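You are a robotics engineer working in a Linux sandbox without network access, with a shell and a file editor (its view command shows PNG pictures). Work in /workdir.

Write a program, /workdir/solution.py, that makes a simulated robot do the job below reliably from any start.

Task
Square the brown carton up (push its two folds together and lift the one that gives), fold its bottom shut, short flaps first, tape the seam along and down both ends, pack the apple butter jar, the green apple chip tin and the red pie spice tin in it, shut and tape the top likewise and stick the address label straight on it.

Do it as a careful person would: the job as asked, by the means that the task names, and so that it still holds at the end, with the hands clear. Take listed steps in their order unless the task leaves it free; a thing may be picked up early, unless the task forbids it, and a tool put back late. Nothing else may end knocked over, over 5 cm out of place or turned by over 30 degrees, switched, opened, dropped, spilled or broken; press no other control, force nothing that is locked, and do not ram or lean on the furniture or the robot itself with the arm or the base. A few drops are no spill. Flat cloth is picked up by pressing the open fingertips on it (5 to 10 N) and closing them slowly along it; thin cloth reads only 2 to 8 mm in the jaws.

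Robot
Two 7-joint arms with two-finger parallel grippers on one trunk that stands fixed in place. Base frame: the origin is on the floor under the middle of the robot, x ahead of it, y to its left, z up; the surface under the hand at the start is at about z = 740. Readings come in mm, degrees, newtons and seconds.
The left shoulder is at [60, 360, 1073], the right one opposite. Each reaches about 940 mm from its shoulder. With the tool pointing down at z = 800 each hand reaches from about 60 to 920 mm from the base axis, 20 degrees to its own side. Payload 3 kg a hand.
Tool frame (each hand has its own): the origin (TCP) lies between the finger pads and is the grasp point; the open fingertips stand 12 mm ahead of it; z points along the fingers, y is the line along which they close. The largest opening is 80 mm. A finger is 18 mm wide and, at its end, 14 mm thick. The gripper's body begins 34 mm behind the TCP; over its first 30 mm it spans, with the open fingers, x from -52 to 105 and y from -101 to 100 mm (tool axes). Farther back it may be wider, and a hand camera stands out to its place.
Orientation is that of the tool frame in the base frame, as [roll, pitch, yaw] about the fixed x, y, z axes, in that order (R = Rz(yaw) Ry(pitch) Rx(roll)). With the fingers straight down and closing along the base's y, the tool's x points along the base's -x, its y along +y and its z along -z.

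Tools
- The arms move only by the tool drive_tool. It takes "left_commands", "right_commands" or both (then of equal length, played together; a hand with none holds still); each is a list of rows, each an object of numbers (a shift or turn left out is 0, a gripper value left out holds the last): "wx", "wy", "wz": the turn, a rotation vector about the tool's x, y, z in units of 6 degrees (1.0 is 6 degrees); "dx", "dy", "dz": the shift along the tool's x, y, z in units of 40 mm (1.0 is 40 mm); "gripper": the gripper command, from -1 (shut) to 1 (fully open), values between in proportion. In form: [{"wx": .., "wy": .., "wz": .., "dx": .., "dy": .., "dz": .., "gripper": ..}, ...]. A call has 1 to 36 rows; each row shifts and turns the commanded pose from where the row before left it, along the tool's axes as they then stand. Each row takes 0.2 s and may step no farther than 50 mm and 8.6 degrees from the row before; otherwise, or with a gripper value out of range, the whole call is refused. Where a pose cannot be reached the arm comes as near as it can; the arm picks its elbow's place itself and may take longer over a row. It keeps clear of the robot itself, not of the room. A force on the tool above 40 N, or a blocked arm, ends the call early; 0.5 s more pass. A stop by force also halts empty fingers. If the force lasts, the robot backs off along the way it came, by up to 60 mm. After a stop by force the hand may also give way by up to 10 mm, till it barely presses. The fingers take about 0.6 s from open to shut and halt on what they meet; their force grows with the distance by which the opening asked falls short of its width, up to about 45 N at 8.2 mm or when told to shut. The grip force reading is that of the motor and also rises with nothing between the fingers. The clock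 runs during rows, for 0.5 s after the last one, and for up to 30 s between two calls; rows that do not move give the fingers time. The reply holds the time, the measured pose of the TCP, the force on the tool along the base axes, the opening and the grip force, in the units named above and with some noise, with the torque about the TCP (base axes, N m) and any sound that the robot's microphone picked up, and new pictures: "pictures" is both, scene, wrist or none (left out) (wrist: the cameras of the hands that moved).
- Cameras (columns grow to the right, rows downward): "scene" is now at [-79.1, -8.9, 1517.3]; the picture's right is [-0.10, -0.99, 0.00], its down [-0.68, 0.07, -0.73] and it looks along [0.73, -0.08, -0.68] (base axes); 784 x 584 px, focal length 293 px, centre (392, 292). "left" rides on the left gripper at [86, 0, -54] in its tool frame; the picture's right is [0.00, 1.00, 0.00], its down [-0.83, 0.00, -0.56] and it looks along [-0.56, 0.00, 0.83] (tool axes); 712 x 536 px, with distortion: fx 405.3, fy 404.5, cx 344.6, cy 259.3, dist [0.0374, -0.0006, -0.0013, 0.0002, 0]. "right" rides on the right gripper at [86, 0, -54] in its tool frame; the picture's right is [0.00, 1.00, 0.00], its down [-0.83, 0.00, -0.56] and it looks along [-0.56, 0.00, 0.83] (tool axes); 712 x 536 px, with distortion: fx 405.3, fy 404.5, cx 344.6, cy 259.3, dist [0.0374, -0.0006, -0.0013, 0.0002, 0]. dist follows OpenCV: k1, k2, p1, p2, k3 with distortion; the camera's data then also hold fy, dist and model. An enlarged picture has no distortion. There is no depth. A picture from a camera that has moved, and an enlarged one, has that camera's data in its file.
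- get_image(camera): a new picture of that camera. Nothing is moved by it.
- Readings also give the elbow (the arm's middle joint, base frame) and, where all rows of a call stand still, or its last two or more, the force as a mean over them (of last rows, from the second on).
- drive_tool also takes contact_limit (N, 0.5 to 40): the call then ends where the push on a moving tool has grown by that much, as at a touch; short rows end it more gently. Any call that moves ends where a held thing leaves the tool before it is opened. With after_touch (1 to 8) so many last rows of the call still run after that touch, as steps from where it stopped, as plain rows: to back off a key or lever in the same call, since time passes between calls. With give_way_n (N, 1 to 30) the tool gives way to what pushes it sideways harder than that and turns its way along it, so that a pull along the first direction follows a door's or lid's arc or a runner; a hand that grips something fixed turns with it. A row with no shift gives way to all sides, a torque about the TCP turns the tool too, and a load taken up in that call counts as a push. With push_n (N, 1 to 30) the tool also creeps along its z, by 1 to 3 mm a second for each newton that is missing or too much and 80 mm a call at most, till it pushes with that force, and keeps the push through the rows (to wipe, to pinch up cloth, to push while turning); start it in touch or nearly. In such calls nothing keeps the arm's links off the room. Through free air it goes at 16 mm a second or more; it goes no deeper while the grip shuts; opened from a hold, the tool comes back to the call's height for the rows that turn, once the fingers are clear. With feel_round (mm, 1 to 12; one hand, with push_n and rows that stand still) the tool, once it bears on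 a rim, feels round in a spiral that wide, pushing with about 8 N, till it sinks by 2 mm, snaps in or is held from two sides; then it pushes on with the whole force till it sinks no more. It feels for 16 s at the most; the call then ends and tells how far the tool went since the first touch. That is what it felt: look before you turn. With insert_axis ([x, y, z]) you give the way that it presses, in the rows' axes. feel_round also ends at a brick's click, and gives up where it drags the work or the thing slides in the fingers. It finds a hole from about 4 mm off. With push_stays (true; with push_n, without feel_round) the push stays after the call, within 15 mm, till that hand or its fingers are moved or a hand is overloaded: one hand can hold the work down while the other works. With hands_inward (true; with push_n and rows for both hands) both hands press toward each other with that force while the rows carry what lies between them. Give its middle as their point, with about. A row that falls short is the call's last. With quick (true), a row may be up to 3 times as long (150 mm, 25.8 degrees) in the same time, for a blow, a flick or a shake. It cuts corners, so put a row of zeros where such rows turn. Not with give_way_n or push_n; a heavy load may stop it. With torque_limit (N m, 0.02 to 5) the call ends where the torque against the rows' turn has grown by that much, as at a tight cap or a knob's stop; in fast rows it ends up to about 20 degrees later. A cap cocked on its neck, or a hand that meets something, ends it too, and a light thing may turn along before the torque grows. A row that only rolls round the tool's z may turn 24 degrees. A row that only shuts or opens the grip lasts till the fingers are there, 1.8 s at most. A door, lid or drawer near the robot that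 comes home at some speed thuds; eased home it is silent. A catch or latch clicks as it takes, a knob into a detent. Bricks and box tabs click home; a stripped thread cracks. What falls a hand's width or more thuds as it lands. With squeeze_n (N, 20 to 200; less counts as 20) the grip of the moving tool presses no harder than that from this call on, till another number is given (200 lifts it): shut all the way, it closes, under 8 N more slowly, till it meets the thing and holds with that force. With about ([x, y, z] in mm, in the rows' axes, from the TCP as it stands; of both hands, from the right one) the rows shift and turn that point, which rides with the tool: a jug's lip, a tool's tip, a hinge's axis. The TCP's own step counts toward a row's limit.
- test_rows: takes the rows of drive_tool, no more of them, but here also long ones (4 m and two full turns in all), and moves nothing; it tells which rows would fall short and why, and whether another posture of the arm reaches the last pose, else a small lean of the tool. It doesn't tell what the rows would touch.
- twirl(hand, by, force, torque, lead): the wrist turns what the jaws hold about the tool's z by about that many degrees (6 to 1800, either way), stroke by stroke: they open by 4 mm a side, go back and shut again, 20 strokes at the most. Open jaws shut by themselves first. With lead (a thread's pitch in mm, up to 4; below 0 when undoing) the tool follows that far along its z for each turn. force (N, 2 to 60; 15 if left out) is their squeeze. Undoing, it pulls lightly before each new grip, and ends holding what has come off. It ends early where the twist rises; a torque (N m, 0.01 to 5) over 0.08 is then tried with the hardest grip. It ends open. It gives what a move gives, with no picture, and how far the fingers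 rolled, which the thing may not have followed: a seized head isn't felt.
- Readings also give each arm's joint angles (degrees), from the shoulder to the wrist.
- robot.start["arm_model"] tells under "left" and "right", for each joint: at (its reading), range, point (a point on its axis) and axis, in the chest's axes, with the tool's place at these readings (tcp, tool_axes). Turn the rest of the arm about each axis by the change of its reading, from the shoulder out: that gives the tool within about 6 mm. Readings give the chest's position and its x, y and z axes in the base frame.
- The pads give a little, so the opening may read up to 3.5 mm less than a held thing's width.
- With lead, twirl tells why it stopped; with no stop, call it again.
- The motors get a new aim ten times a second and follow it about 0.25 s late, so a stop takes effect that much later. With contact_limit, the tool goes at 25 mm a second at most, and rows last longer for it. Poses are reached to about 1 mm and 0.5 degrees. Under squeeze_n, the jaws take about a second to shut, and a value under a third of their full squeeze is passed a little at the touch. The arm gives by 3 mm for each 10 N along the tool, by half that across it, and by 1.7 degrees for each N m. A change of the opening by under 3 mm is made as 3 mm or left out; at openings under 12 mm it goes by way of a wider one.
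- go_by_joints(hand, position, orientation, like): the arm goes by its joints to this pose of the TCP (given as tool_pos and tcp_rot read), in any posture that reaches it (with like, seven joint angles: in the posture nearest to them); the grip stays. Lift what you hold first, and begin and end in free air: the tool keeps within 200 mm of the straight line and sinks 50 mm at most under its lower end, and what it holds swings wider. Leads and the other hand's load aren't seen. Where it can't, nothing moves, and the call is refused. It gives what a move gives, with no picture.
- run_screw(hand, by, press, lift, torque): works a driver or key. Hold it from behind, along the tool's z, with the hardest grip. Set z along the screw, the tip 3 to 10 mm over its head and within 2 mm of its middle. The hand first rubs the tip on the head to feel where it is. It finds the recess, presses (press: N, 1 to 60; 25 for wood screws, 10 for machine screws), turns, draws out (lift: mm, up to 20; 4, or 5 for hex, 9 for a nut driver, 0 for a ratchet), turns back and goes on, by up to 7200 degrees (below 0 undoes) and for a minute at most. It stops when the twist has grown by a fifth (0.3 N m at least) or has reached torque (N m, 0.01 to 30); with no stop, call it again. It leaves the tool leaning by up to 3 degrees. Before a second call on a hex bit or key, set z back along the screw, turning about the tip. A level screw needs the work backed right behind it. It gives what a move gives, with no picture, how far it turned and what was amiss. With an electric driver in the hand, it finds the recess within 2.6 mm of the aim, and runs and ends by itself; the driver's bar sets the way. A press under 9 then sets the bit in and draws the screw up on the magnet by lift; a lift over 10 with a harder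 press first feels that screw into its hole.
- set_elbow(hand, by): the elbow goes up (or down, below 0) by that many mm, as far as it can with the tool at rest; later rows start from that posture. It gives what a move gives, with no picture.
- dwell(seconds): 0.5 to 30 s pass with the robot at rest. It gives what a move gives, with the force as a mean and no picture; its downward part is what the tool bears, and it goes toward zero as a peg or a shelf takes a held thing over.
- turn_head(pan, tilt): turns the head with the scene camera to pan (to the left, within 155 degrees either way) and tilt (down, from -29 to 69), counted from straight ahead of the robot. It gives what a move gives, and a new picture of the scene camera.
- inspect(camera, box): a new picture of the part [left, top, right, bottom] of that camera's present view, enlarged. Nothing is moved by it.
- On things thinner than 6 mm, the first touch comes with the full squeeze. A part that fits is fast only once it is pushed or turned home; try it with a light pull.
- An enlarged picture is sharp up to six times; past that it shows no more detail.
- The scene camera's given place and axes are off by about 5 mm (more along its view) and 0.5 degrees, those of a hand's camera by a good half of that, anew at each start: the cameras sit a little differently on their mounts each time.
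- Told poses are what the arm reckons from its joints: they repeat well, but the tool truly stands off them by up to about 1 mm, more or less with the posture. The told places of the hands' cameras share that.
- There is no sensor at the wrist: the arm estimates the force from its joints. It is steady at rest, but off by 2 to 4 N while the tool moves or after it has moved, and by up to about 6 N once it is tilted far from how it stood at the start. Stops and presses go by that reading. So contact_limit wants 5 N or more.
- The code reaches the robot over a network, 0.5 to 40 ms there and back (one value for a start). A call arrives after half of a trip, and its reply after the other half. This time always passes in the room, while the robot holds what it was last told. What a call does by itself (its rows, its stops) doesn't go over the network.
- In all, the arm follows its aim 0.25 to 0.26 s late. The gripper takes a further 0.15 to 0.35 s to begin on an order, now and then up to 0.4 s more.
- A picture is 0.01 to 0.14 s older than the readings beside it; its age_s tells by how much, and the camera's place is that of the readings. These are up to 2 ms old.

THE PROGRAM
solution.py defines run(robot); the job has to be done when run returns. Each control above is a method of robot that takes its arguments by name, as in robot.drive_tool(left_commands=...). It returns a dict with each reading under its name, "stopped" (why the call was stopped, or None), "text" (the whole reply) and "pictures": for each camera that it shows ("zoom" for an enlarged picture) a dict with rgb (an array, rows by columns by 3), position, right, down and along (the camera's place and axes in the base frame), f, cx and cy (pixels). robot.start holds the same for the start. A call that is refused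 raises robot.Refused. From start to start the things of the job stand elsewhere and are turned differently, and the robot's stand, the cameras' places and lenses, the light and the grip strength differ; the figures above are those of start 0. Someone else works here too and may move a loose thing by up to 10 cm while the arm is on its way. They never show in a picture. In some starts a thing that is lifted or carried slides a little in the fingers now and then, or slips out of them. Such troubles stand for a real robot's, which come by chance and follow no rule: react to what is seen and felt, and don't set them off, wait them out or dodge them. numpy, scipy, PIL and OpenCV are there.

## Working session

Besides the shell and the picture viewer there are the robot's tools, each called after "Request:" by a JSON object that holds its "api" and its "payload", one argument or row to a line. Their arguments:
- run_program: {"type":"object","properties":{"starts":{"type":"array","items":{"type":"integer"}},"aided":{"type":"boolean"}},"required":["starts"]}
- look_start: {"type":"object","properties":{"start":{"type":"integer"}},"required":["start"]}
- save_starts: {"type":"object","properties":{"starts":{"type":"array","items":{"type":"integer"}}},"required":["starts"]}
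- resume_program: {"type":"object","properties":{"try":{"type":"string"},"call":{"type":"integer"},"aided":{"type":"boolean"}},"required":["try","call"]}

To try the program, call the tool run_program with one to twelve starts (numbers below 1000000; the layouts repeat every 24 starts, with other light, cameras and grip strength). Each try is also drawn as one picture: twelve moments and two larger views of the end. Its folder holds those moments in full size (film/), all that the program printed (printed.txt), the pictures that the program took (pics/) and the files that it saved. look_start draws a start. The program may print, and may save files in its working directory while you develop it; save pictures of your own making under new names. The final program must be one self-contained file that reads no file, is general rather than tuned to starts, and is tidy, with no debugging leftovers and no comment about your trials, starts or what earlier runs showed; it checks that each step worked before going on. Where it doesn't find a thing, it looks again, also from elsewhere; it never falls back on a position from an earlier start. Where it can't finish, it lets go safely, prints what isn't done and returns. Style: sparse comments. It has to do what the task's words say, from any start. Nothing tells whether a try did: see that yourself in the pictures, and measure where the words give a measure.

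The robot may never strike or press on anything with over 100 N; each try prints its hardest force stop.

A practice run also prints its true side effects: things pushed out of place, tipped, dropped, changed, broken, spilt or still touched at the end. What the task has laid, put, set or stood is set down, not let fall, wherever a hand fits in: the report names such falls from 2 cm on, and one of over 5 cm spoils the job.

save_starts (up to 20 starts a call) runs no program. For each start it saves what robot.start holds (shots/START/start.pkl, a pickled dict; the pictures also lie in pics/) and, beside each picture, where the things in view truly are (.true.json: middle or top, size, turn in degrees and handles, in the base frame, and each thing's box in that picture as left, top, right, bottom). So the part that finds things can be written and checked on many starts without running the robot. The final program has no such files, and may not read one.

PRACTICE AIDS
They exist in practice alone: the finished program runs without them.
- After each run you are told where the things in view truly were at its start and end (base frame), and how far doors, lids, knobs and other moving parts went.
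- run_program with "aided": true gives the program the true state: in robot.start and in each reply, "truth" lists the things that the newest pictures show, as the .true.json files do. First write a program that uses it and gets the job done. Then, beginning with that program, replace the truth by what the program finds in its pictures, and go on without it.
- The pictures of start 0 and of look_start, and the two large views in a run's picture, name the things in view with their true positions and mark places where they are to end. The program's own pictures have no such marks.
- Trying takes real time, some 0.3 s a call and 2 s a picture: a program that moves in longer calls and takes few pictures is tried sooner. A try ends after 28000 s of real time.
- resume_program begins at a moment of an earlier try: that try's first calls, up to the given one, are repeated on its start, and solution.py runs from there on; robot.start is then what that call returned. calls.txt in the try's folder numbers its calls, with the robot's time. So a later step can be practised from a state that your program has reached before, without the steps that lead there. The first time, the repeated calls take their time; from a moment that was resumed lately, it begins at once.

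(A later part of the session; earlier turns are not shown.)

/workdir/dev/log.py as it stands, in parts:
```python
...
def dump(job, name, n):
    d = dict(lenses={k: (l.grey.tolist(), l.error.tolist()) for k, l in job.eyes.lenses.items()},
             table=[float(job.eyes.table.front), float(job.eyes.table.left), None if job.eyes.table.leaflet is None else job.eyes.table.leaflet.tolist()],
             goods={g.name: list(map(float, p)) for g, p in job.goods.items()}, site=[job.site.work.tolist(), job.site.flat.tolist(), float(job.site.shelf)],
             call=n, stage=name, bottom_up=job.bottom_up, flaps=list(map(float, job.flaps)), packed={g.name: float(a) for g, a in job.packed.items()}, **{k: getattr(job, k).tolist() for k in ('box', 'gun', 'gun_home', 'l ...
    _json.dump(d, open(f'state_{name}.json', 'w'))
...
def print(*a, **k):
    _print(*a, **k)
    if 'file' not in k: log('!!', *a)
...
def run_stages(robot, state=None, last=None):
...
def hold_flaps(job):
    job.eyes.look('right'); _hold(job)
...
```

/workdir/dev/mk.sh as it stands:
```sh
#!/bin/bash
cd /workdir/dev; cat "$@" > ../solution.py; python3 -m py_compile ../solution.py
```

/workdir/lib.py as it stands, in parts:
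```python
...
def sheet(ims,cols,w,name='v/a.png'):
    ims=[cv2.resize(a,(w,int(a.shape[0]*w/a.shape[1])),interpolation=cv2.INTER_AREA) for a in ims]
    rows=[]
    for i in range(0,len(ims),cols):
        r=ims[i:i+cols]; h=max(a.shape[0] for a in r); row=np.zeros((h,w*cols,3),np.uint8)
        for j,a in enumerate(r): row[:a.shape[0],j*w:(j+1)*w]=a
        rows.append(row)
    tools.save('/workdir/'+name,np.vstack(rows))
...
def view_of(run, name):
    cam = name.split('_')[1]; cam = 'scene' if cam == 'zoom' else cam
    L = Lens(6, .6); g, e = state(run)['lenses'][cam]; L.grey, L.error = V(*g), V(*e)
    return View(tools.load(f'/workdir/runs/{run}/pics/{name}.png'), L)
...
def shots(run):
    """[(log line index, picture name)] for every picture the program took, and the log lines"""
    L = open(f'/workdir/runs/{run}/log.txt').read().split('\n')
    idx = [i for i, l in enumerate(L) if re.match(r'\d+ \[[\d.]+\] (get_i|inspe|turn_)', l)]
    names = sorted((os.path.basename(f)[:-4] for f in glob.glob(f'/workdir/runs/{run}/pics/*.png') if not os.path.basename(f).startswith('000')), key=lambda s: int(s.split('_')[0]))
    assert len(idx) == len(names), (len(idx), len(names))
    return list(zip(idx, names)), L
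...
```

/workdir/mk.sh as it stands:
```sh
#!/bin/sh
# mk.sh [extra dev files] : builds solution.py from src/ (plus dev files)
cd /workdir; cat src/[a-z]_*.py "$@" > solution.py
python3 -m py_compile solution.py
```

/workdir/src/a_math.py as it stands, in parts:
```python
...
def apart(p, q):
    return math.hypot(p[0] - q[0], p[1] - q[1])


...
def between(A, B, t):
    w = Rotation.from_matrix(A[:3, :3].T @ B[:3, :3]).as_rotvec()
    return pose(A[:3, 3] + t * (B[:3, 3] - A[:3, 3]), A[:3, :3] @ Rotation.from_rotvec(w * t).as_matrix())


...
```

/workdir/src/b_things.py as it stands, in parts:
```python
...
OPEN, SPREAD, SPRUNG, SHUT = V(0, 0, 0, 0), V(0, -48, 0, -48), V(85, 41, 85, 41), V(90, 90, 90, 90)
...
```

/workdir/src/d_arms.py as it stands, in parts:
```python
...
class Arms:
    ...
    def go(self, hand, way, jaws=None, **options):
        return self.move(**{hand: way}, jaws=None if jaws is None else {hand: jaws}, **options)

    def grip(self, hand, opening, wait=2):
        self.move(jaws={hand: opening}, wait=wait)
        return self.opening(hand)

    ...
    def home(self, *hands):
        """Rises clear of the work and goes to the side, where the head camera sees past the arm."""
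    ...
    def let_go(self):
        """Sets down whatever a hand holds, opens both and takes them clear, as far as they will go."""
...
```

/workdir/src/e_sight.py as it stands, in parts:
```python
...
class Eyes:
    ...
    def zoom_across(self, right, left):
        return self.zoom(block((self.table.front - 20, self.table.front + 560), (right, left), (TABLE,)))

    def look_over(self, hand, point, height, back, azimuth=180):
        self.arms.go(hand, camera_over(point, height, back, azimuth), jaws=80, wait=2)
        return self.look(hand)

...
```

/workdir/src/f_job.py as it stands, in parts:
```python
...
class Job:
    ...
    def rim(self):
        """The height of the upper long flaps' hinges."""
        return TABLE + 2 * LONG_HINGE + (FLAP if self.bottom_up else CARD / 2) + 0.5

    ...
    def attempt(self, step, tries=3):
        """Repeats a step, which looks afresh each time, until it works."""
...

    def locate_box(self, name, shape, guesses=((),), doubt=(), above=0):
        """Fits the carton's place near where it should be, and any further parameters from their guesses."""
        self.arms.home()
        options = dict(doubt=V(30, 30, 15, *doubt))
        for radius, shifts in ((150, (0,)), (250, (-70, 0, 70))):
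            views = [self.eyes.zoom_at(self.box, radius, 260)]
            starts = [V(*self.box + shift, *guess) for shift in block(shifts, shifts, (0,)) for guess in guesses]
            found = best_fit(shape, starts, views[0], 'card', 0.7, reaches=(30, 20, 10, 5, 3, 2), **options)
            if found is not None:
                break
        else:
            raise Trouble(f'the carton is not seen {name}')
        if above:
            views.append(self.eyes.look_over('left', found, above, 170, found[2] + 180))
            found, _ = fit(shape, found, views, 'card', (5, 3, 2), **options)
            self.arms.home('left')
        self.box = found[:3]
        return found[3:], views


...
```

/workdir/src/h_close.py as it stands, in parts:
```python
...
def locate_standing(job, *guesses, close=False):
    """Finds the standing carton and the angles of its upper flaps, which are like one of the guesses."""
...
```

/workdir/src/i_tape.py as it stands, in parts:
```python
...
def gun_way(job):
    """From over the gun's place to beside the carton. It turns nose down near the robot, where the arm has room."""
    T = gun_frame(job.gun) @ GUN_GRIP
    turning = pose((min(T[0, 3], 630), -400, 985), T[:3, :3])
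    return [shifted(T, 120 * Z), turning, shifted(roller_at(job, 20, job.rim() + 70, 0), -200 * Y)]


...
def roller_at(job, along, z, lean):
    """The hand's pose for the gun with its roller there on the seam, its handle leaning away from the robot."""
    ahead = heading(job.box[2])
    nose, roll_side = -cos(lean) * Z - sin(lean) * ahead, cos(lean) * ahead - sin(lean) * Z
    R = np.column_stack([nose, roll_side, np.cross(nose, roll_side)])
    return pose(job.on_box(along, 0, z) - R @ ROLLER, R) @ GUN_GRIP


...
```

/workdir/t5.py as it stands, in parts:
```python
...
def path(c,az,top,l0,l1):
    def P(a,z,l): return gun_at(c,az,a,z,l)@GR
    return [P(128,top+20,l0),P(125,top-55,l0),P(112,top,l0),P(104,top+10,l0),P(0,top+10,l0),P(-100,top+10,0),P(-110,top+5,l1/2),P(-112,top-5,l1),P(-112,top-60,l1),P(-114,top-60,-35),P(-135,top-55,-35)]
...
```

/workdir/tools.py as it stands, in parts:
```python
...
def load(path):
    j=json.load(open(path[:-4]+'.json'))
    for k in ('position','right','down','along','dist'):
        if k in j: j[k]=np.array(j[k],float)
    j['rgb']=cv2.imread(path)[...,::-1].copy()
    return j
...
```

Request:
{"api": "run_program", "payload": {
  "starts": [56,71,54,29,31,35,37,38,40,41,42,45],
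  "aided": true
}}

```text
start 56: the program ran to its end; ended at 1022 s after 467 calls; force stops 0; side effects: none; picture: runs/077_start56/film.png
truly, at the start (base frame, mm): brown carton middle [676.0, 35.0, 742.0], turned -95.0 degrees; apple butter jar middle [713.0, 202.0, 773.0], turned -156.0 degrees; brown carton inside top [631.0, 39.0, 813.0], turned -95.0 degrees; green apple chip tin middle [920.0, 117.0, 775.0], turned 140.0 degrees; red pie spice tin middle [721.0, 314.0, 767.0], turned 102.0 degrees; address label middle [704.0, -289.0, 815.0], turned -91.0 degrees; label feeder middle [730.0, -290.0, 777.0], turned -91.0 degrees; brown carton back wall middle [664.0, -105.0, 751.0], turned to 178.0 degrees (shut 90.0, open 0.0); brown carton back top flap middle [750.0, -112.0, 751.0], turned to 0.0 degrees (shut 90.0, open 0.0); brown carton back bottom flap middle [578.0, -97.0, 751.0], turned to 0.0 degrees (shut 90.0, open 0.0); brown carton left bottom flap middle [596.0, 72.0, 748.0], turned to 0.0 degrees (shut 90.0, open 0.0); brown carton front bottom flap middle [590.0, 42.0, 742.0], turned to 0.0 degrees (shut 90.0, open 0.0); brown carton left wall middle [678.0, 65.0, 748.0], turned to 2.0 degrees (shut 90.0, open 0.0); brown carton front top flap middle [762.0, 27.0, 742.0], turned to 0.0 degrees (shut 90.0, open 0.0); brown carton left top flap middle [760.0, 58.0, 748.0], turned to 0.0 degrees (shut 90.0, open 0.0)
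truly, at the end (base frame, mm): brown carton middle [637.0, -84.0, 792.0], turned 177.0 degrees; address label middle [637.0, -40.0, 845.0], turned -93.0 degrees; label feeder middle [730.0, -290.0, 777.0], turned -91.0 degrees
truly, parts that move: brown carton back wall turns from 90 (shut) to 0 (open) degrees: 178 at the start, 45 to 178 on the way, 90.1 at the end; brown carton back top flap turns from 90 (shut) to 0 (open) degrees: 0 at the start, -97.8 to 90.3 on the way, 90.3 at the end; brown carton back bottom flap turns from 90 (shut) to 0 (open) degrees: 0 at the start, -15.3 to 90.3 on the way, 90 at the end; brown carton left bottom flap turns from 90 (shut) to 0 (open) degrees: 0 at the start, 0 to 111.9 on the way, 89.7 at the end; brown carton front bottom flap turns from 90 (shut) to 0 (open) degrees: 0 at the start, 0 to 90.2 on the way, 90 at the end; brown carton left wall turns from 90 (shut) to 0 (open) degrees: 2 at the start, 2 to 135 on the way, 89.9 at the end; brown carton front top flap turns from 90 (shut) to 0 (open) degrees: 0 at the start, -97.2 to 90.3 on the way, 90.3 at the end; brown carton left top flap turns from 90 (shut) to 0 (open) degrees: 0 at the start, -8.9 to 106.3 on the way, 89.9 at the end
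Trying again: the red pie spice tin is not where it was
done to gunback, call 467

start 71: the program ran to its end; ended at 993 s after 455 calls; force stops 0; side effects: none; picture: runs/077_start71/film.png
truly, at the start (base frame, mm): brown carton middle [709.0, 43.0, 742.0], turned -78.0 degrees; apple butter jar middle [865.0, 303.0, 773.0], turned 65.0 degrees; brown carton inside top [666.0, 34.0, 813.0], turned -78.0 degrees; green apple chip tin middle [765.0, 343.0, 775.0], turned -168.0 degrees; red pie spice tin middle [555.0, 189.0, 767.0], turned -149.0 degrees; address label middle [632.0, -300.0, 815.0], turned -89.0 degrees; label feeder middle [658.0, -300.0, 777.0], turned -89.0 degrees; brown carton back bottom flap middle [654.0, -112.0, 751.0], turned to 0.0 degrees (shut 90.0, open 0.0); brown carton back wall middle [739.0, -93.0, 751.0], turned to 178.0 degrees (shut 90.0, open 0.0); brown carton back top flap middle [823.0, -75.0, 751.0], turned to 0.0 degrees (shut 90.0, open 0.0); brown carton front bottom flap middle [625.0, 25.0, 742.0], turned to 0.0 degrees (shut 90.0, open 0.0); brown carton left bottom flap middle [622.0, 55.0, 748.0], turned to 0.0 degrees (shut 90.0, open 0.0); brown carton left wall middle [703.0, 73.0, 748.0], turned to 2.0 degrees (shut 90.0, open 0.0); brown carton front top flap middle [794.0, 62.0, 742.0], turned to 0.0 degrees (shut 90.0, open 0.0); brown carton left top flap middle [783.0, 90.0, 748.0], turned to 0.0 degrees (shut 90.0, open 0.0); red tape gun middle [770.0, -472.0, 769.0], turned 7.0 degrees
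truly, at the end (base frame, mm): brown carton middle [606.0, -63.0, 792.0], turned -179.0 degrees; address label middle [603.0, -18.0, 845.0], turned -89.0 degrees; label feeder middle [658.0, -300.0, 777.0], turned -89.0 degrees; red tape gun middle [771.0, -474.0, 769.0], turned 7.0 degrees
truly, parts that move: brown carton back bottom flap turns from 90 (shut) to 0 (open) degrees: 0 at the start, -10.9 to 90.3 on the way, 90 at the end; brown carton back wall turns from 90 (shut) to 0 (open) degrees: 178 at the start, 45 to 178 on the way, 90.1 at the end; brown carton back top flap turns from 90 (shut) to 0 (open) degrees: 0 at the start, -95.4 to 90.3 on the way, 90.3 at the end; brown carton front bottom flap turns from 90 (shut) to 0 (open) degrees: 0 at the start, -0.1 to 90.3 on the way, 90 at the end; brown carton left bottom flap turns from 90 (shut) to 0 (open) degrees: 0 at the start, 0 to 111.2 on the way, 89.7 at the end; brown carton left wall turns from 90 (shut) to 0 (open) degrees: 2 at the start, 2 to 135 on the way, 89.9 at the end; brown carton front top flap turns from 90 (shut) to 0 (open) degrees: 0 at the start, -98.7 to 90.3 on the way, 90.3 at the end; brown carton left top flap turns from 90 (shut) to 0 (open) degrees: 0 at the start, -6 to 108.9 on the way, 89.9 at the end
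Trying again: the green apple chip tin is not where it was
done to gunback, call 455

start 54: the program ran to its end; ended at 989 s after 454 calls; force stops 0; side effects: none; picture: runs/077_start54/film.png
truly, at the start (base frame, mm): brown carton middle [648.0, 80.0, 742.0], turned -72.0 degrees; apple butter jar middle [591.0, 297.0, 773.0], turned 178.0 degrees; brown carton inside top [606.0, 66.0, 813.0], turned -72.0 degrees; green apple chip tin middle [807.0, 351.0, 775.0], turned -105.0 degrees; red pie spice tin middle [728.0, 383.0, 767.0], turned 83.0 degrees; address label middle [542.0, -258.0, 815.0], turned -107.0 degrees; brown carton back bottom flap middle [609.0, -80.0, 751.0], turned to 0.0 degrees (shut 90.0, open 0.0); label feeder middle [566.0, -266.0, 777.0], turned -107.0 degrees; brown carton back wall middle [691.0, -53.0, 751.0], turned to 178.0 degrees (shut 90.0, open 0.0); brown carton back top flap middle [774.0, -26.0, 751.0], turned to 0.0 degrees (shut 90.0, open 0.0); brown carton front bottom flap middle [566.0, 53.0, 742.0], turned to 0.0 degrees (shut 90.0, open 0.0); brown carton left bottom flap middle [560.0, 83.0, 748.0], turned to 0.0 degrees (shut 90.0, open 0.0); brown carton left wall middle [639.0, 108.0, 748.0], turned to 2.0 degrees (shut 90.0, open 0.0); brown carton front top flap middle [730.0, 107.0, 742.0], turned to 0.0 degrees (shut 90.0, open 0.0); brown carton left top flap middle [717.0, 134.0, 748.0], turned to 0.0 degrees (shut 90.0, open 0.0)
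truly, at the end (base frame, mm): brown carton middle [608.0, -64.0, 792.0], turned -179.0 degrees; address label middle [603.0, -20.0, 845.0], turned -89.0 degrees; label feeder middle [566.0, -266.0, 777.0], turned -107.0 degrees; red tape gun middle [719.0, -435.0, 769.0], turned -12.0 degrees
truly, parts that move: brown carton back bottom flap turns from 90 (shut) to 0 (open) degrees: 0 at the start, -15.7 to 90.3 on the way, 90 at the end; brown carton back wall turns from 90 (shut) to 0 (open) degrees: 178 at the start, 45 to 178 on the way, 90.2 at the end; brown carton back top flap turns from 90 (shut) to 0 (open) degrees: 0 at the start, -97.9 to 90.1 on the way, 90.1 at the end; brown carton front bottom flap turns from 90 (shut) to 0 (open) degrees: 0 at the start, 0 to 90.2 on the way, 90 at the end; brown carton left bottom flap turns from 90 (shut) to 0 (open) degrees: 0 at the start, 0 to 112.3 on the way, 89.7 at the end; brown carton left wall turns from 90 (shut) to 0 (open) degrees: 2 at the start, 2 to 135 on the way, 89.8 at the end; brown carton front top flap turns from 90 (shut) to 0 (open) degrees: 0 at the start, -98.7 to 90.1 on the way, 90.1 at the end; brown carton left top flap turns from 90 (shut) to 0 (open) degrees: 0 at the start, -9.4 to 107.6 on the way, 89.8 at the end
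done to gunback, call 454

start 29: the program ran to its end; ended at 1059 s after 492 calls; force stops 0; side effects: none; picture: runs/077_start29/film.png
truly, at the start (base frame, mm): apple butter jar middle [683.0, 303.0, 773.0], turned 45.0 degrees; brown carton inside top [772.0, 41.0, 813.0], turned 172.0 degrees; green apple chip tin middle [787.0, 392.0, 775.0], turned -169.0 degrees; red pie spice tin middle [829.0, 176.0, 767.0], turned 45.0 degrees; address label middle [600.0, -240.0, 815.0], turned -90.0 degrees; label feeder middle [626.0, -240.0, 777.0], turned -90.0 degrees; red tape gun middle [729.0, -376.0, 769.0], turned 10.0 degrees; brown carton back top flap middle [616.0, -70.0, 751.0], turned to 0.0 degrees (shut 90.0, open 0.0); brown carton front top flap middle [754.0, -89.0, 742.0], turned to 0.0 degrees (shut 90.0, open 0.0); brown carton left top flap middle [785.0, -89.0, 748.0], turned to 0.0 degrees (shut 90.0, open 0.0); brown carton back wall middle [627.0, 15.0, 751.0], turned to 178.0 degrees (shut 90.0, open 0.0); brown carton left wall middle [796.0, -7.0, 748.0], turned to 2.0 degrees (shut 90.0, open 0.0)
truly, at the end (base frame, mm): brown carton middle [609.0, -62.0, 792.0], turned -177.0 degrees; address label middle [610.0, -16.0, 845.0], turned -87.0 degrees; label feeder middle [626.0, -240.0, 777.0], turned -90.0 degrees; red tape gun middle [729.0, -375.0, 769.0], turned 10.0 degrees
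truly, parts that move: brown carton back top flap turns from 90 (shut) to 0 (open) degrees: 0 at the start, -94.5 to 90.2 on the way, 90.2 at the end; brown carton front top flap turns from 90 (shut) to 0 (open) degrees: 0 at the start, -97.4 to 90.3 on the way, 90.2 at the end; brown carton left top flap turns from 90 (shut) to 0 (open) degrees: 0 at the start, -9 to 107.9 on the way, 89.8 at the end; brown carton back wall turns from 90 (shut) to 0 (open) degrees: 178 at the start, 45 to 178 on the way, 90.1 at the end; brown carton left wall turns from 90 (shut) to 0 (open) degrees: 2 at the start, 2 to 135 on the way, 89.9 at the end; brown carton right wall turns from 90 (shut) to 0 (open) degrees: 2 at the start, 2 to 91.6 on the way, 89.9 at the end; brown carton right top flap turns from 90 (shut) to 0 (open) degrees: -0 at the start, -0 to 104.7 on the way, 89.8 at the end; brown carton back bottom flap turns from 90 (shut) to 0 (open) degrees: 0 at the start, -14.2 to 90.3 on the way, 90 at the end
done to gunback, call 492

start 31: the program ran to its end; ended at 995 s after 467 calls; force stops 0; side effects: none; picture: runs/077_start31/film.png
truly, at the start (base frame, mm): brown carton middle [697.0, 163.0, 742.0], turned -79.0 degrees; apple butter jar middle [721.0, 321.0, 773.0], turned -121.0 degrees; brown carton inside top [653.0, 155.0, 813.0], turned -79.0 degrees; green apple chip tin middle [851.0, 395.0, 775.0], turned -156.0 degrees; red pie spice tin middle [554.0, 312.0, 767.0], turned -173.0 degrees; address label middle [579.0, -167.0, 815.0], turned -87.0 degrees; label feeder middle [605.0, -166.0, 777.0], turned -87.0 degrees; brown carton right bottom flap middle [647.0, -19.0, 744.0], turned to -0.0 degrees (shut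 90.0, open 0.0); brown carton back bottom flap middle [638.0, 10.0, 751.0], turned to 0.0 degrees (shut 90.0, open 0.0); brown carton right wall middle [729.0, -4.0, 744.0], turned to 2.0 degrees (shut 90.0, open 0.0); brown carton back wall middle [723.0, 26.0, 751.0], turned to 178.0 degrees (shut 90.0, open 0.0); brown carton right top flap middle [810.0, 11.0, 744.0], turned to -0.0 degrees (shut 90.0, open 0.0); red tape gun middle [786.0, -342.0, 769.0], turned -1.0 degrees; brown carton back top flap middle [808.0, 42.0, 751.0], turned to 0.0 degrees (shut 90.0, open 0.0); brown carton left bottom flap middle [611.0, 178.0, 748.0], turned to 0.0 degrees (shut 90.0, open 0.0); brown carton front bottom flap middle [612.0, 147.0, 742.0], turned to 0.0 degrees (shut 90.0, open 0.0)
truly, at the end (base frame, mm): brown carton middle [609.0, -43.0, 792.0], turned -179.0 degrees; address label middle [605.0, 2.0, 845.0], turned -89.0 degrees; label feeder middle [605.0, -166.0, 777.0], turned -87.0 degrees
truly, parts that move: brown carton right bottom flap turns from 90 (shut) to 0 (open) degrees: -0 at the start, -0 to 111.6 on the way, 89.7 at the end; brown carton back bottom flap turns from 90 (shut) to 0 (open) degrees: 0 at the start, -13.9 to 90.3 on the way, 90 at the end; brown carton right wall turns from 90 (shut) to 0 (open) degrees: 2 at the start, 2 to 91.2 on the way, 89.9 at the end; brown carton back wall turns from 90 (shut) to 0 (open) degrees: 178 at the start, 45 to 178 on the way, 90.1 at the end; brown carton right top flap turns from 90 (shut) to 0 (open) degrees: -0 at the start, -0 to 106.6 on the way, 90 at the end; brown carton back top flap turns from 90 (shut) to 0 (open) degrees: 0 at the start, -99.3 to 90.3 on the way, 90.3 at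 the end; brown carton left bottom flap turns from 90 (shut) to 0 (open) degrees: 0 at the start, 0 to 112.1 on the way, 89.7 at the end; brown carton front bottom flap turns from 90 (shut) to 0 (open) degrees: 0 at the start, -0.8 to 90.3 on the way, 90 at the end
Trying again: the apple butter jar is not where it was
done to gunback, call 467

start 35: the program ran to its end; ended at 1015 s after 469 calls; force stops 0; side effects: none; picture: runs/077_start35/film.png
truly, at the start (base frame, mm): brown carton middle [587.0, 50.0, 742.0], turned -84.0 degrees; apple butter jar middle [793.0, 208.0, 773.0], turned 122.0 degrees; brown carton inside top [543.0, 45.0, 813.0], turned -84.0 degrees; green apple chip tin middle [754.0, 305.0, 775.0], turned 105.0 degrees; red pie spice tin middle [669.0, 246.0, 767.0], turned -88.0 degrees; address label middle [593.0, -270.0, 815.0], turned -93.0 degrees; label feeder middle [619.0, -271.0, 777.0], turned -93.0 degrees; brown carton back bottom flap middle [516.0, -98.0, 751.0], turned to 0.0 degrees (shut 90.0, open 0.0); brown carton back wall middle [602.0, -89.0, 751.0], turned to 178.0 degrees (shut 90.0, open 0.0); brown carton back top flap middle [687.0, -81.0, 751.0], turned to 0.0 degrees (shut 90.0, open 0.0); brown carton front bottom flap middle [501.0, 41.0, 742.0], turned to 0.0 degrees (shut 90.0, open 0.0); brown carton left bottom flap middle [502.0, 71.0, 748.0], turned to 0.0 degrees (shut 90.0, open 0.0); brown carton left wall middle [584.0, 80.0, 748.0], turned to 2.0 degrees (shut 90.0, open 0.0); brown carton front top flap middle [673.0, 59.0, 742.0], turned to 0.0 degrees (shut 90.0, open 0.0); brown carton left top flap middle [666.0, 88.0, 748.0], turned to 0.0 degrees (shut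 90.0, open 0.0); red tape gun middle [724.0, -464.0, 769.0], turned 13.0 degrees
truly, at the end (base frame, mm): brown carton middle [611.0, -65.0, 792.0], turned -178.0 degrees; address label middle [608.0, -20.0, 845.0], turned -88.0 degrees; label feeder middle [619.0, -271.0, 777.0], turned -93.0 degrees; red tape gun middle [722.0, -466.0, 769.0], turned 13.0 degrees
truly, parts that move: brown carton back bottom flap turns from 90 (shut) to 0 (open) degrees: 0 at the start, -16.5 to 90.3 on the way, 90 at the end; brown carton back wall turns from 90 (shut) to 0 (open) degrees: 178 at the start, 45 to 178 on the way, 90.1 at the end; brown carton back top flap turns from 90 (shut) to 0 (open) degrees: 0 at the start, -95.4 to 90.3 on the way, 90.3 at the end; brown carton front bottom flap turns from 90 (shut) to 0 (open) degrees: 0 at the start, -0.3 to 90.3 on the way, 90 at the end; brown carton left bottom flap turns from 90 (shut) to 0 (open) degrees: 0 at the start, 0 to 110 on the way, 89.7 at the end; brown carton left wall turns from 90 (shut) to 0 (open) degrees: 2 at the start, 2 to 135 on the way, 89.9 at the end; brown carton front top flap turns from 90 (shut) to 0 (open) degrees: 0 at the start, -98.2 to 90.3 on the way, 90.3 at the end; brown carton left top flap turns from 90 (shut) to 0 (open) degrees: 0 at the start, -9.7 to 107 on the way, 89.9 at the end
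Trying again: the green apple chip tin is not where it was
done to gunback, call 469

start 37: the program ran to its end; ended at 1001 s after 460 calls; force stops 0; side effects: none; picture: runs/077_start37/film.png
truly, at the start (base frame, mm): brown carton middle [658.0, 21.0, 742.0], turned -103.0 degrees; apple butter jar middle [680.0, 214.0, 773.0], turned -89.0 degrees; brown carton inside top [615.0, 31.0, 813.0], turned -103.0 degrees; green apple chip tin middle [592.0, 303.0, 775.0], turned -70.0 degrees; red pie spice tin middle [771.0, 303.0, 767.0], turned -12.0 degrees; address label middle [627.0, -298.0, 815.0], turned -109.0 degrees; brown carton back bottom flap middle [543.0, -97.0, 751.0], turned to 0.0 degrees (shut 90.0, open 0.0); brown carton back wall middle [627.0, -116.0, 751.0], turned to 178.0 degrees (shut 90.0, open 0.0); brown carton front bottom flap middle [574.0, 40.0, 742.0], turned to 0.0 degrees (shut 90.0, open 0.0); brown carton back top flap middle [711.0, -135.0, 751.0], turned to 0.0 degrees (shut 90.0, open 0.0); brown carton left bottom flap middle [584.0, 68.0, 748.0], turned to 0.0 degrees (shut 90.0, open 0.0); label feeder middle [652.0, -307.0, 777.0], turned -109.0 degrees; brown carton left wall middle [665.0, 50.0, 748.0], turned to 2.0 degrees (shut 90.0, open 0.0); brown carton front top flap middle [742.0, 1.0, 742.0], turned to 0.0 degrees (shut 90.0, open 0.0); brown carton left top flap middle [745.0, 31.0, 748.0], turned to 0.0 degrees (shut 90.0, open 0.0)
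truly, at the end (base frame, mm): brown carton middle [615.0, -65.0, 792.0], turned -176.0 degrees; address label middle [611.0, -23.0, 845.0], turned -86.0 degrees; label feeder middle [652.0, -307.0, 777.0], turned -109.0 degrees; red tape gun middle [706.0, -524.0, 769.0], turned 30.0 degrees
truly, parts that move: brown carton back bottom flap turns from 90 (shut) to 0 (open) degrees: 0 at the start, -15.1 to 90.3 on the way, 90 at the end; brown carton back wall turns from 90 (shut) to 0 (open) degrees: 178 at the start, 45 to 178 on the way, 90.1 at the end; brown carton front bottom flap turns from 90 (shut) to 0 (open) degrees: 0 at the start, -0.7 to 90.3 on the way, 90 at the end; brown carton back top flap turns from 90 (shut) to 0 (open) degrees: 0 at the start, -96.8 to 90.1 on the way, 90 at the end; brown carton left bottom flap turns from 90 (shut) to 0 (open) degrees: 0 at the start, 0 to 112 on the way, 89.7 at the end; brown carton left wall turns from 90 (shut) to 0 (open) degrees: 2 at the start, 2 to 135 on the way, 89.9 at the end; brown carton front top flap turns from 90 (shut) to 0 (open) degrees: 0 at the start, -95.5 to 90.1 on the way, 90 at the end; brown carton left top flap turns from 90 (shut) to 0 (open) degrees: 0 at the start, -8.8 to 104.8 on the way, 89.7 at the end
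done to gunback, call 460

start 38: the program ran to its end; ended at 1022 s after 476 calls; force stops 0; side effects: none; picture: runs/077_start38/film.png
truly, at the start (base frame, mm): brown carton middle [629.0, 117.0, 742.0], turned -88.0 degrees; apple butter jar middle [591.0, 453.0, 773.0], turned -112.0 degrees; brown carton inside top [585.0, 115.0, 813.0], turned -88.0 degrees; green apple chip tin middle [558.0, 290.0, 775.0], turned -75.0 degrees; red pie spice tin middle [730.0, 287.0, 767.0], turned 134.0 degrees; address label middle [541.0, -214.0, 815.0], turned -95.0 degrees; brown carton back bottom flap middle [548.0, -26.0, 751.0], turned to 0.0 degrees (shut 90.0, open 0.0); brown carton right bottom flap middle [553.0, -56.0, 744.0], turned to -0.0 degrees (shut 90.0, open 0.0); label feeder middle [567.0, -217.0, 777.0], turned -95.0 degrees; brown carton back wall middle [634.0, -23.0, 751.0], turned to 178.0 degrees (shut 90.0, open 0.0); brown carton front bottom flap middle [543.0, 114.0, 742.0], turned to 0.0 degrees (shut 90.0, open 0.0); brown carton left bottom flap middle [546.0, 144.0, 748.0], turned to 0.0 degrees (shut 90.0, open 0.0); brown carton back top flap middle [720.0, -20.0, 751.0], turned to 0.0 degrees (shut 90.0, open 0.0); brown carton left wall middle [628.0, 147.0, 748.0], turned to 2.0 degrees (shut 90.0, open 0.0); brown carton front top flap middle [716.0, 120.0, 742.0], turned to 0.0 degrees (shut 90.0, open 0.0); brown carton left top flap middle [711.0, 150.0, 748.0], turned to 0.0 degrees (shut 90.0, open 0.0)
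truly, at the end (base frame, mm): brown carton middle [618.0, -61.0, 792.0], turned -178.0 degrees; address label middle [615.0, -17.0, 845.0], turned -88.0 degrees; label feeder middle [567.0, -217.0, 777.0], turned -95.0 degrees
truly, parts that move: brown carton back bottom flap turns from 90 (shut) to 0 (open) degrees: 0 at the start, -16.4 to 90.3 on the way, 90 at the end; brown carton right bottom flap turns from 90 (shut) to 0 (open) degrees: -0 at the start, -0 to 112.6 on the way, 89.7 at the end; brown carton back wall turns from 90 (shut) to 0 (open) degrees: 178 at the start, 45 to 178 on the way, 90.1 at the end; brown carton front bottom flap turns from 90 (shut) to 0 (open) degrees: 0 at the start, -0.2 to 90.3 on the way, 90 at the end; brown carton left bottom flap turns from 90 (shut) to 0 (open) degrees: 0 at the start, 0 to 112.1 on the way, 89.7 at the end; brown carton back top flap turns from 90 (shut) to 0 (open) degrees: 0 at the start, -98.1 to 90.3 on the way, 90.2 at the end; brown carton left wall turns from 90 (shut) to 0 (open) degrees: 2 at the start, 2 to 135 on the way, 89.9 at the end; brown carton front top flap turns from 90 (shut) to 0 (open) degrees: 0 at the start, -96.4 to 90.3 on the way, 90.2 at the end
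Trying again: the green apple chip tin is not where it was
done to gunback, call 476

start 40: the program ran to its end; ended at 1016 s after 463 calls; force stops 0; side effects: none; picture: runs/077_start40/film.png
truly, at the start (base frame, mm): brown carton middle [711.0, 101.0, 742.0], turned -84.0 degrees; apple butter jar middle [846.0, 228.0, 773.0], turned -155.0 degrees; brown carton inside top [667.0, 97.0, 813.0], turned -84.0 degrees; green apple chip tin middle [938.0, 204.0, 775.0], turned -84.0 degrees; red pie spice tin middle [683.0, 299.0, 767.0], turned -57.0 degrees; address label middle [699.0, -250.0, 815.0], turned -91.0 degrees; label feeder middle [725.0, -251.0, 777.0], turned -91.0 degrees; brown carton back bottom flap middle [641.0, -47.0, 751.0], turned to 0.0 degrees (shut 90.0, open 0.0); brown carton back wall middle [727.0, -38.0, 751.0], turned to 178.0 degrees (shut 90.0, open 0.0); brown carton left bottom flap middle [626.0, 123.0, 748.0], turned to 0.0 degrees (shut 90.0, open 0.0); brown carton back top flap middle [812.0, -28.0, 751.0], turned to 0.0 degrees (shut 90.0, open 0.0); brown carton front bottom flap middle [626.0, 92.0, 742.0], turned to 0.0 degrees (shut 90.0, open 0.0); brown carton left wall middle [708.0, 131.0, 748.0], turned to 2.0 degrees (shut 90.0, open 0.0)
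truly, at the end (base frame, mm): brown carton middle [639.0, -84.0, 792.0], turned 178.0 degrees; address label middle [637.0, -40.0, 845.0], turned -92.0 degrees; red tape gun middle [755.0, -459.0, 769.0], turned -3.0 degrees; label feeder middle [725.0, -251.0, 777.0], turned -91.0 degrees
truly, parts that move: brown carton back bottom flap turns from 90 (shut) to 0 (open) degrees: 0 at the start, -14.9 to 90.3 on the way, 90 at the end; brown carton back wall turns from 90 (shut) to 0 (open) degrees: 178 at the start, 45 to 178 on the way, 90.1 at the end; brown carton left bottom flap turns from 90 (shut) to 0 (open) degrees: 0 at the start, 0 to 110.8 on the way, 89.7 at the end; brown carton back top flap turns from 90 (shut) to 0 (open) degrees: 0 at the start, -93.6 to 90 on the way, 90 at the end; brown carton front bottom flap turns from 90 (shut) to 0 (open) degrees: 0 at the start, -0.4 to 90.3 on the way, 90 at the end; brown carton left wall turns from 90 (shut) to 0 (open) degrees: 2 at the start, 2 to 135 on the way, 89.9 at the end; brown carton right bottom flap turns from 90 (shut) to 0 (open) degrees: -0 at the start, -0 to 112.5 on the way, 89.7 at the end; brown carton left top flap turns from 90 (shut) to 0 (open) degrees: 0 at the start, -9 to 108 on the way, 89.7 at the end
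done to gunback, call 463

start 41: the program ran to its end; ended at 997 s after 459 calls; force stops 0; side effects: none; picture: runs/077_start41/film.png
truly, at the start (base frame, mm): brown carton middle [636.0, -3.0, 742.0], turned -76.0 degrees; apple butter jar middle [648.0, 185.0, 773.0], turned -136.0 degrees; brown carton inside top [593.0, -13.0, 813.0], turned -76.0 degrees; green apple chip tin middle [756.0, 235.0, 775.0], turned 78.0 degrees; red pie spice tin middle [729.0, 315.0, 767.0], turned 129.0 degrees; address label middle [574.0, -333.0, 815.0], turned -79.0 degrees; label feeder middle [600.0, -328.0, 777.0], turned -79.0 degrees; brown carton back bottom flap middle [586.0, -159.0, 751.0], turned to 0.0 degrees (shut 90.0, open 0.0); brown carton back wall middle [669.0, -139.0, 751.0], turned to 178.0 degrees (shut 90.0, open 0.0); brown carton left wall middle [629.0, 27.0, 748.0], turned to 2.0 degrees (shut 90.0, open 0.0); brown carton back top flap middle [753.0, -118.0, 751.0], turned to 0.0 degrees (shut 90.0, open 0.0); brown carton left top flap middle [709.0, 46.0, 748.0], turned to 0.0 degrees (shut 90.0, open 0.0); brown carton left bottom flap middle [549.0, 7.0, 748.0], turned to 0.0 degrees (shut 90.0, open 0.0); brown carton front top flap middle [720.0, 18.0, 742.0], turned to 0.0 degrees (shut 90.0, open 0.0); brown carton front bottom flap middle [553.0, -23.0, 742.0], turned to 0.0 degrees (shut 90.0, open 0.0); red tape gun middle [713.0, -513.0, 769.0], turned 7.0 degrees
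truly, at the end (base frame, mm): brown carton middle [611.0, -59.0, 792.0], turned -178.0 degrees; address label middle [605.0, -14.0, 845.0], turned -88.0 degrees; label feeder middle [600.0, -328.0, 777.0], turned -79.0 degrees; red tape gun middle [713.0, -514.0, 769.0], turned 7.0 degrees
truly, parts that move: brown carton back bottom flap turns from 90 (shut) to 0 (open) degrees: 0 at the start, -9.9 to 90.3 on the way, 90 at the end; brown carton back wall turns from 90 (shut) to 0 (open) degrees: 178 at the start, 45 to 178 on the way, 90.1 at the end; brown carton left wall turns from 90 (shut) to 0 (open) degrees: 2 at the start, 2 to 135 on the way, 89.9 at the end; brown carton back top flap turns from 90 (shut) to 0 (open) degrees: 0 at the start, -98.1 to 90.3 on the way, 90.3 at the end; brown carton left top flap turns from 90 (shut) to 0 (open) degrees: 0 at the start, -5.7 to 106.1 on the way, 89.9 at the end; brown carton left bottom flap turns from 90 (shut) to 0 (open) degrees: 0 at the start, 0 to 111.2 on the way, 89.7 at the end; brown carton front top flap turns from 90 (shut) to 0 (open) degrees: 0 at the start, -97.4 to 90.3 on the way, 90.3 at the end; brown carton front bottom flap turns from 90 (shut) to 0 (open) degrees: 0 at the start, -0.1 to 90.3 on the way, 90 at the end
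done to gunback, call 459

start 42: the program ran to its end; ended at 1014 s after 460 calls; force stops 0; side effects: none; picture: runs/077_start42/film.png
truly, at the start (base frame, mm): brown carton middle [653.0, 60.0, 742.0], turned -101.0 degrees; apple butter jar middle [633.0, 248.0, 773.0], turned 1.0 degrees; brown carton inside top [609.0, 69.0, 813.0], turned -101.0 degrees; green apple chip tin middle [718.0, 233.0, 775.0], turned -60.0 degrees; red pie spice tin middle [753.0, 317.0, 767.0], turned 108.0 degrees; address label middle [566.0, -320.0, 815.0], turned -101.0 degrees; brown carton back bottom flap middle [542.0, -61.0, 751.0], turned to 0.0 degrees (shut 90.0, open 0.0); brown carton back wall middle [627.0, -77.0, 751.0], turned to 178.0 degrees (shut 90.0, open 0.0); label feeder middle [592.0, -325.0, 777.0], turned -101.0 degrees; brown carton back top flap middle [712.0, -93.0, 751.0], turned to 0.0 degrees (shut 90.0, open 0.0); brown carton left bottom flap middle [578.0, 105.0, 748.0], turned to 0.0 degrees (shut 90.0, open 0.0); brown carton front bottom flap middle [568.0, 77.0, 742.0], turned to 0.0 degrees (shut 90.0, open 0.0); brown carton left wall middle [659.0, 90.0, 748.0], turned to 2.0 degrees (shut 90.0, open 0.0); brown carton front top flap middle [738.0, 44.0, 742.0], turned to 0.0 degrees (shut 90.0, open 0.0); brown carton left top flap middle [740.0, 75.0, 748.0], turned to 0.0 degrees (shut 90.0, open 0.0)
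truly, at the end (base frame, mm): brown carton middle [609.0, -60.0, 792.0], turned -178.0 degrees; address label middle [606.0, -16.0, 845.0], turned -89.0 degrees; label feeder middle [591.0, -325.0, 777.0], turned -101.0 degrees
truly, parts that move: brown carton back bottom flap turns from 90 (shut) to 0 (open) degrees: 0 at the start, -11.6 to 90.3 on the way, 90 at the end; brown carton back wall turns from 90 (shut) to 0 (open) degrees: 178 at the start, 45 to 178 on the way, 90.2 at the end; brown carton back top flap turns from 90 (shut) to 0 (open) degrees: 0 at the start, -96.7 to 90.3 on the way, 90.1 at the end; brown carton left bottom flap turns from 90 (shut) to 0 (open) degrees: 0 at the start, 0 to 111.8 on the way, 89.7 at the end; brown carton front bottom flap turns from 90 (shut) to 0 (open) degrees: 0 at the start, -0.6 to 90.3 on the way, 90 at the end; brown carton left wall turns from 90 (shut) to 0 (open) degrees: 2 at the start, 2 to 135 on the way, 89.8 at the end; brown carton front top flap turns from 90 (shut) to 0 (open) degrees: 0 at the start, -97 to 90.3 on the way, 90.1 at the end; brown carton left top flap turns from 90 (shut) to 0 (open) degrees: 0 at the start, -6.5 to 107.8 on the way, 89.8 at the end
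done to gunback, call 460

start 45: the program ran to its end; ended at 1007 s after 463 calls; force stops 0; side effects: none; picture: runs/077_start45/film.png
truly, at the start (base frame, mm): brown carton middle [723.0, 56.0, 742.0], turned -106.0 degrees; apple butter jar middle [641.0, 225.0, 773.0], turned 57.0 degrees; brown carton inside top [680.0, 69.0, 813.0], turned -106.0 degrees; green apple chip tin middle [636.0, 363.0, 775.0], turned -135.0 degrees; red pie spice tin middle [826.0, 273.0, 767.0], turned 46.0 degrees; address label middle [706.0, -255.0, 815.0], turned -115.0 degrees; label feeder middle [729.0, -266.0, 777.0], turned -115.0 degrees; brown carton back wall middle [683.0, -78.0, 751.0], turned to 178.0 degrees (shut 90.0, open 0.0); brown carton back bottom flap middle [600.0, -54.0, 751.0], turned to 0.0 degrees (shut 90.0, open 0.0); brown carton back top flap middle [766.0, -103.0, 751.0], turned to 0.0 degrees (shut 90.0, open 0.0); brown carton left bottom flap middle [652.0, 108.0, 748.0], turned to 0.0 degrees (shut 90.0, open 0.0); brown carton front bottom flap middle [640.0, 80.0, 742.0], turned to 0.0 degrees (shut 90.0, open 0.0); brown carton front top flap middle [805.0, 32.0, 742.0], turned to 0.0 degrees (shut 90.0, open 0.0); brown carton left wall middle [731.0, 85.0, 748.0], turned to 2.0 degrees (shut 90.0, open 0.0); brown carton left top flap middle [810.0, 62.0, 748.0], turned to 0.0 degrees (shut 90.0, open 0.0)
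truly, at the end (base frame, mm): brown carton middle [643.0, -89.0, 792.0], turned 178.0 degrees; address label middle [643.0, -44.0, 845.0], turned -92.0 degrees; label feeder middle [729.0, -266.0, 777.0], turned -115.0 degrees
truly, parts that move: brown carton back wall turns from 90 (shut) to 0 (open) degrees: 178 at the start, 45 to 178 on the way, 90.2 at the end; brown carton back bottom flap turns from 90 (shut) to 0 (open) degrees: 0 at the start, -16.1 to 90.3 on the way, 90 at the end; brown carton back top flap turns from 90 (shut) to 0 (open) degrees: 0 at the start, -98.8 to 90 on the way, 90 at the end; brown carton left bottom flap turns from 90 (shut) to 0 (open) degrees: 0 at the start, 0 to 110.3 on the way, 89.7 at the end; brown carton front bottom flap turns from 90 (shut) to 0 (open) degrees: 0 at the start, -0.3 to 90.2 on the way, 90 at the end; brown carton front top flap turns from 90 (shut) to 0 (open) degrees: 0 at the start, -97.1 to 90 on the way, 90 at the end; brown carton left wall turns from 90 (shut) to 0 (open) degrees: 2 at the start, 2 to 135 on the way, 89.8 at the end; brown carton left top flap turns from 90 (shut) to 0 (open) degrees: 0 at the start, -10.3 to 106.9 on the way, 89.7 at the end
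done to gunback, call 463
```

```bash
cd /workdir
cp -r src bak/src_077; ls runs/077_start56 runs/077_start56/film; grep -h "label_on_top" runs/077_*/log.txt | grep "^   " | awk 'NR%2==0' | tr '\n' ' '; echo; grep -h "goods_inside {" runs/077_*/log.txt | grep red | cut -c20- | tr '\n' ' '
cat > t12.py <<'E'
from lib import *
ims=[]
for d in sorted(glob.glob('runs/077_start*')):
    run=os.path.basename(d); S,L=shots(run)
    i,n=[(i,n) for i,n in S if n.endswith('left') and 'locate_box' in L[i]][-1]
    a=np.clip(view_of(run,n).rgb,0,255).astype(np.uint8)[60:420,150:560].copy()
    cv2.putText(a,run[9:],(5,25),0,.8,(255,0,0),2); ims.append(a)
sheet(ims,6,280)
E
python3 t12.py
```

```text
runs/077_start56:
calls.txt
film
film.png
log.txt
pics
printed.txt
solution.py
state_erect.json
state_fold1.json
state_fold2.json
state_green.json
state_gunback.json
state_jar.json
state_label.json
state_look.json
state_press.json
state_red.json
state_room.json
state_spread.json
state_square.json
state_stand.json
state_tape1.json
state_tape2.json
state_tip.json
state_upright.json

runs/077_start56/film:
00_0s.png
01_34s.png
02_62s.png
03_105s.png
04_182s.png
05_235s.png
06_332s.png
07_412s.png
08_582s.png
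09_805s.png
10_893s.png
11_1022s.png
      label_on_top [  3.6 -26.5   0.1]       label_on_top [ -2.4 -26.9   0. ]       label_on_top [ -1.4 -26.3  -0.4]       label_on_top [ -0.7 -29.9  -0.3]       label_on_top [ -1.2 -27.9  -0.4]       label_on_top [ -3.2 -28.1  -0.1]       label_on_top [ -3.4 -26.7   0.1]       label_on_top [ -2.  -27.8  -0.3]       label_on_top [ -1.3 -27.   -0.2]       label_on_top [ -1.9 -28.2  -0.2]       label_on_top [ -1.8 -27.3  -0.4]       label_on_top [ -2.  -26.8   0. ] 
{'gold': 65.3, 'green': -46.3, 'red': 8.3} {'gold': 66.1, 'green': -51.0, 'red': 10.5} {'gold': 63.9, 'green': -45.7, 'red': 8.4} {'gold': 62.6, 'green': -47.7, 'red': 12.6} {'gold': 64.5, 'green': -51.7, 'red': 11.3} {'gold': 65.6, 'green': -44.9, 'red': 8.7} {'gold': 63.0, 'green': -47.6, 'red': 12.3} {'gold': 65.9, 'green': -51.5, 'red': 9.8} {'gold': 68.2, 'green': -44.6, 'red': 11.2} {'gold': 63.4, 'green': -48.9, 'red': 12.6} {'gold': 66.7, 'green': -44.7, 'red': 9.8} {'gold': 64.1, 'green': -49.8, 'red': 9.3} 
```

View /workdir/v/a.png

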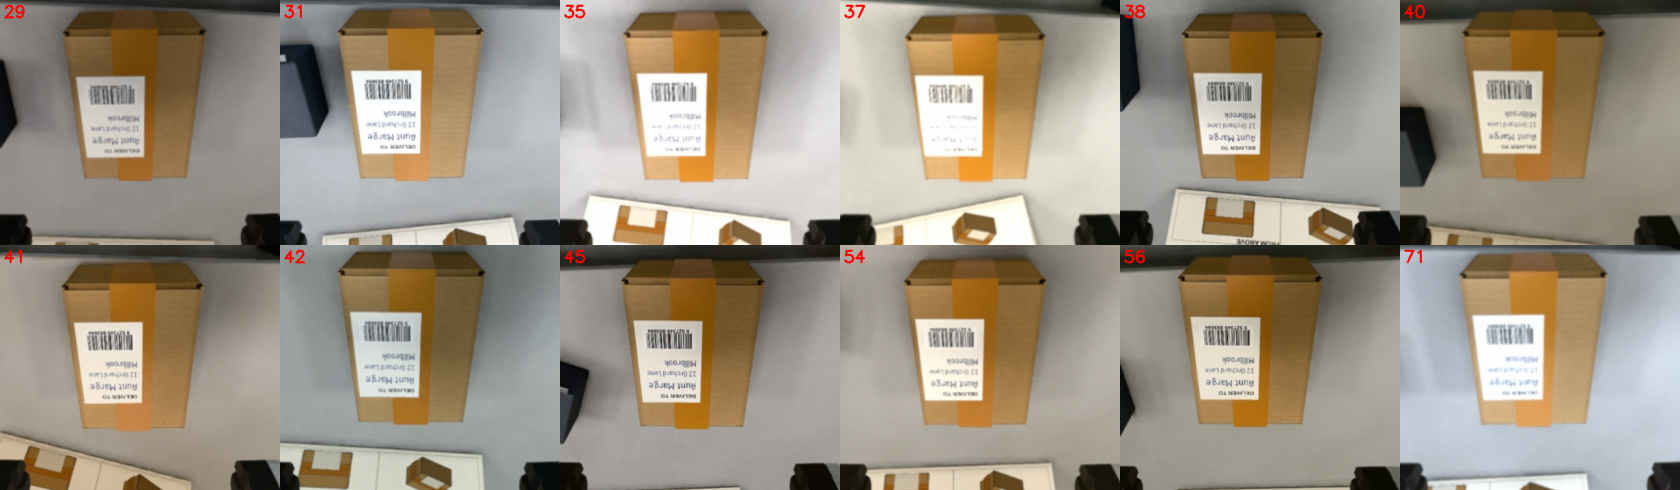

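```bash
cd /workdir && python3 - <<'E'
import json,glob,re
order=[56,71,54,29,31,35,37,38,40,41,42,45]
where=[0.5,1.0,1.33,1.66,2.0,2.5,3.0,4.0,4.5,1.85,2.2,4.75]
tab=[(json.load(open(f'runs/077_start{n}/state_look.json'))['label'][:2],w) for n,w in zip(order,where)]
open('dev/x21.py','w').write('''
DROPS = %r
def drop_gun(job):
    arms = job.arms
    w = min(DROPS, key=lambda d: apart(d[0], job.label))[1]
    locate_standing(job, SPRUNG, SHUT, close=True)
    job.attempt(take_gun)
    hold_flaps(job)
    top = job.rim() + 1.75
    g = gun_way(job)
    way = g + [roller_at(job, 140, top + 45, -4), roller_at(job, -60, top + 80, 0), g[2]]
    k = int(w)
    arms.go('right', way[:k + 1] + [between(way[k], way[k + 1], w - k)], step=25, turn=6)
    arms.grip('right', 50, wait=10)
    arms.let_go()
    job.eyes.zoom_across(job.eyes.table.left - 1300, 100); job.eyes.zoom_across(-300, job.eyes.table.left)
    job.eyes.look_over('right', (800, -200), 420, 230); arms.home()
    print('dropped at', w)
def run(robot):
    job = run_stages(robot, None, 'fold1')
    drop_gun(job)
    dump(job, 'drop', job.arms.robot.n)
    print('call', job.arms.robot.n)
STATE, BASE = None, 0
''' % [([round(v) for v in p],w) for p,w in tab])
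E
./mk.sh dev/log.py dev/x21.py; echo ok
```

```text
ok
```

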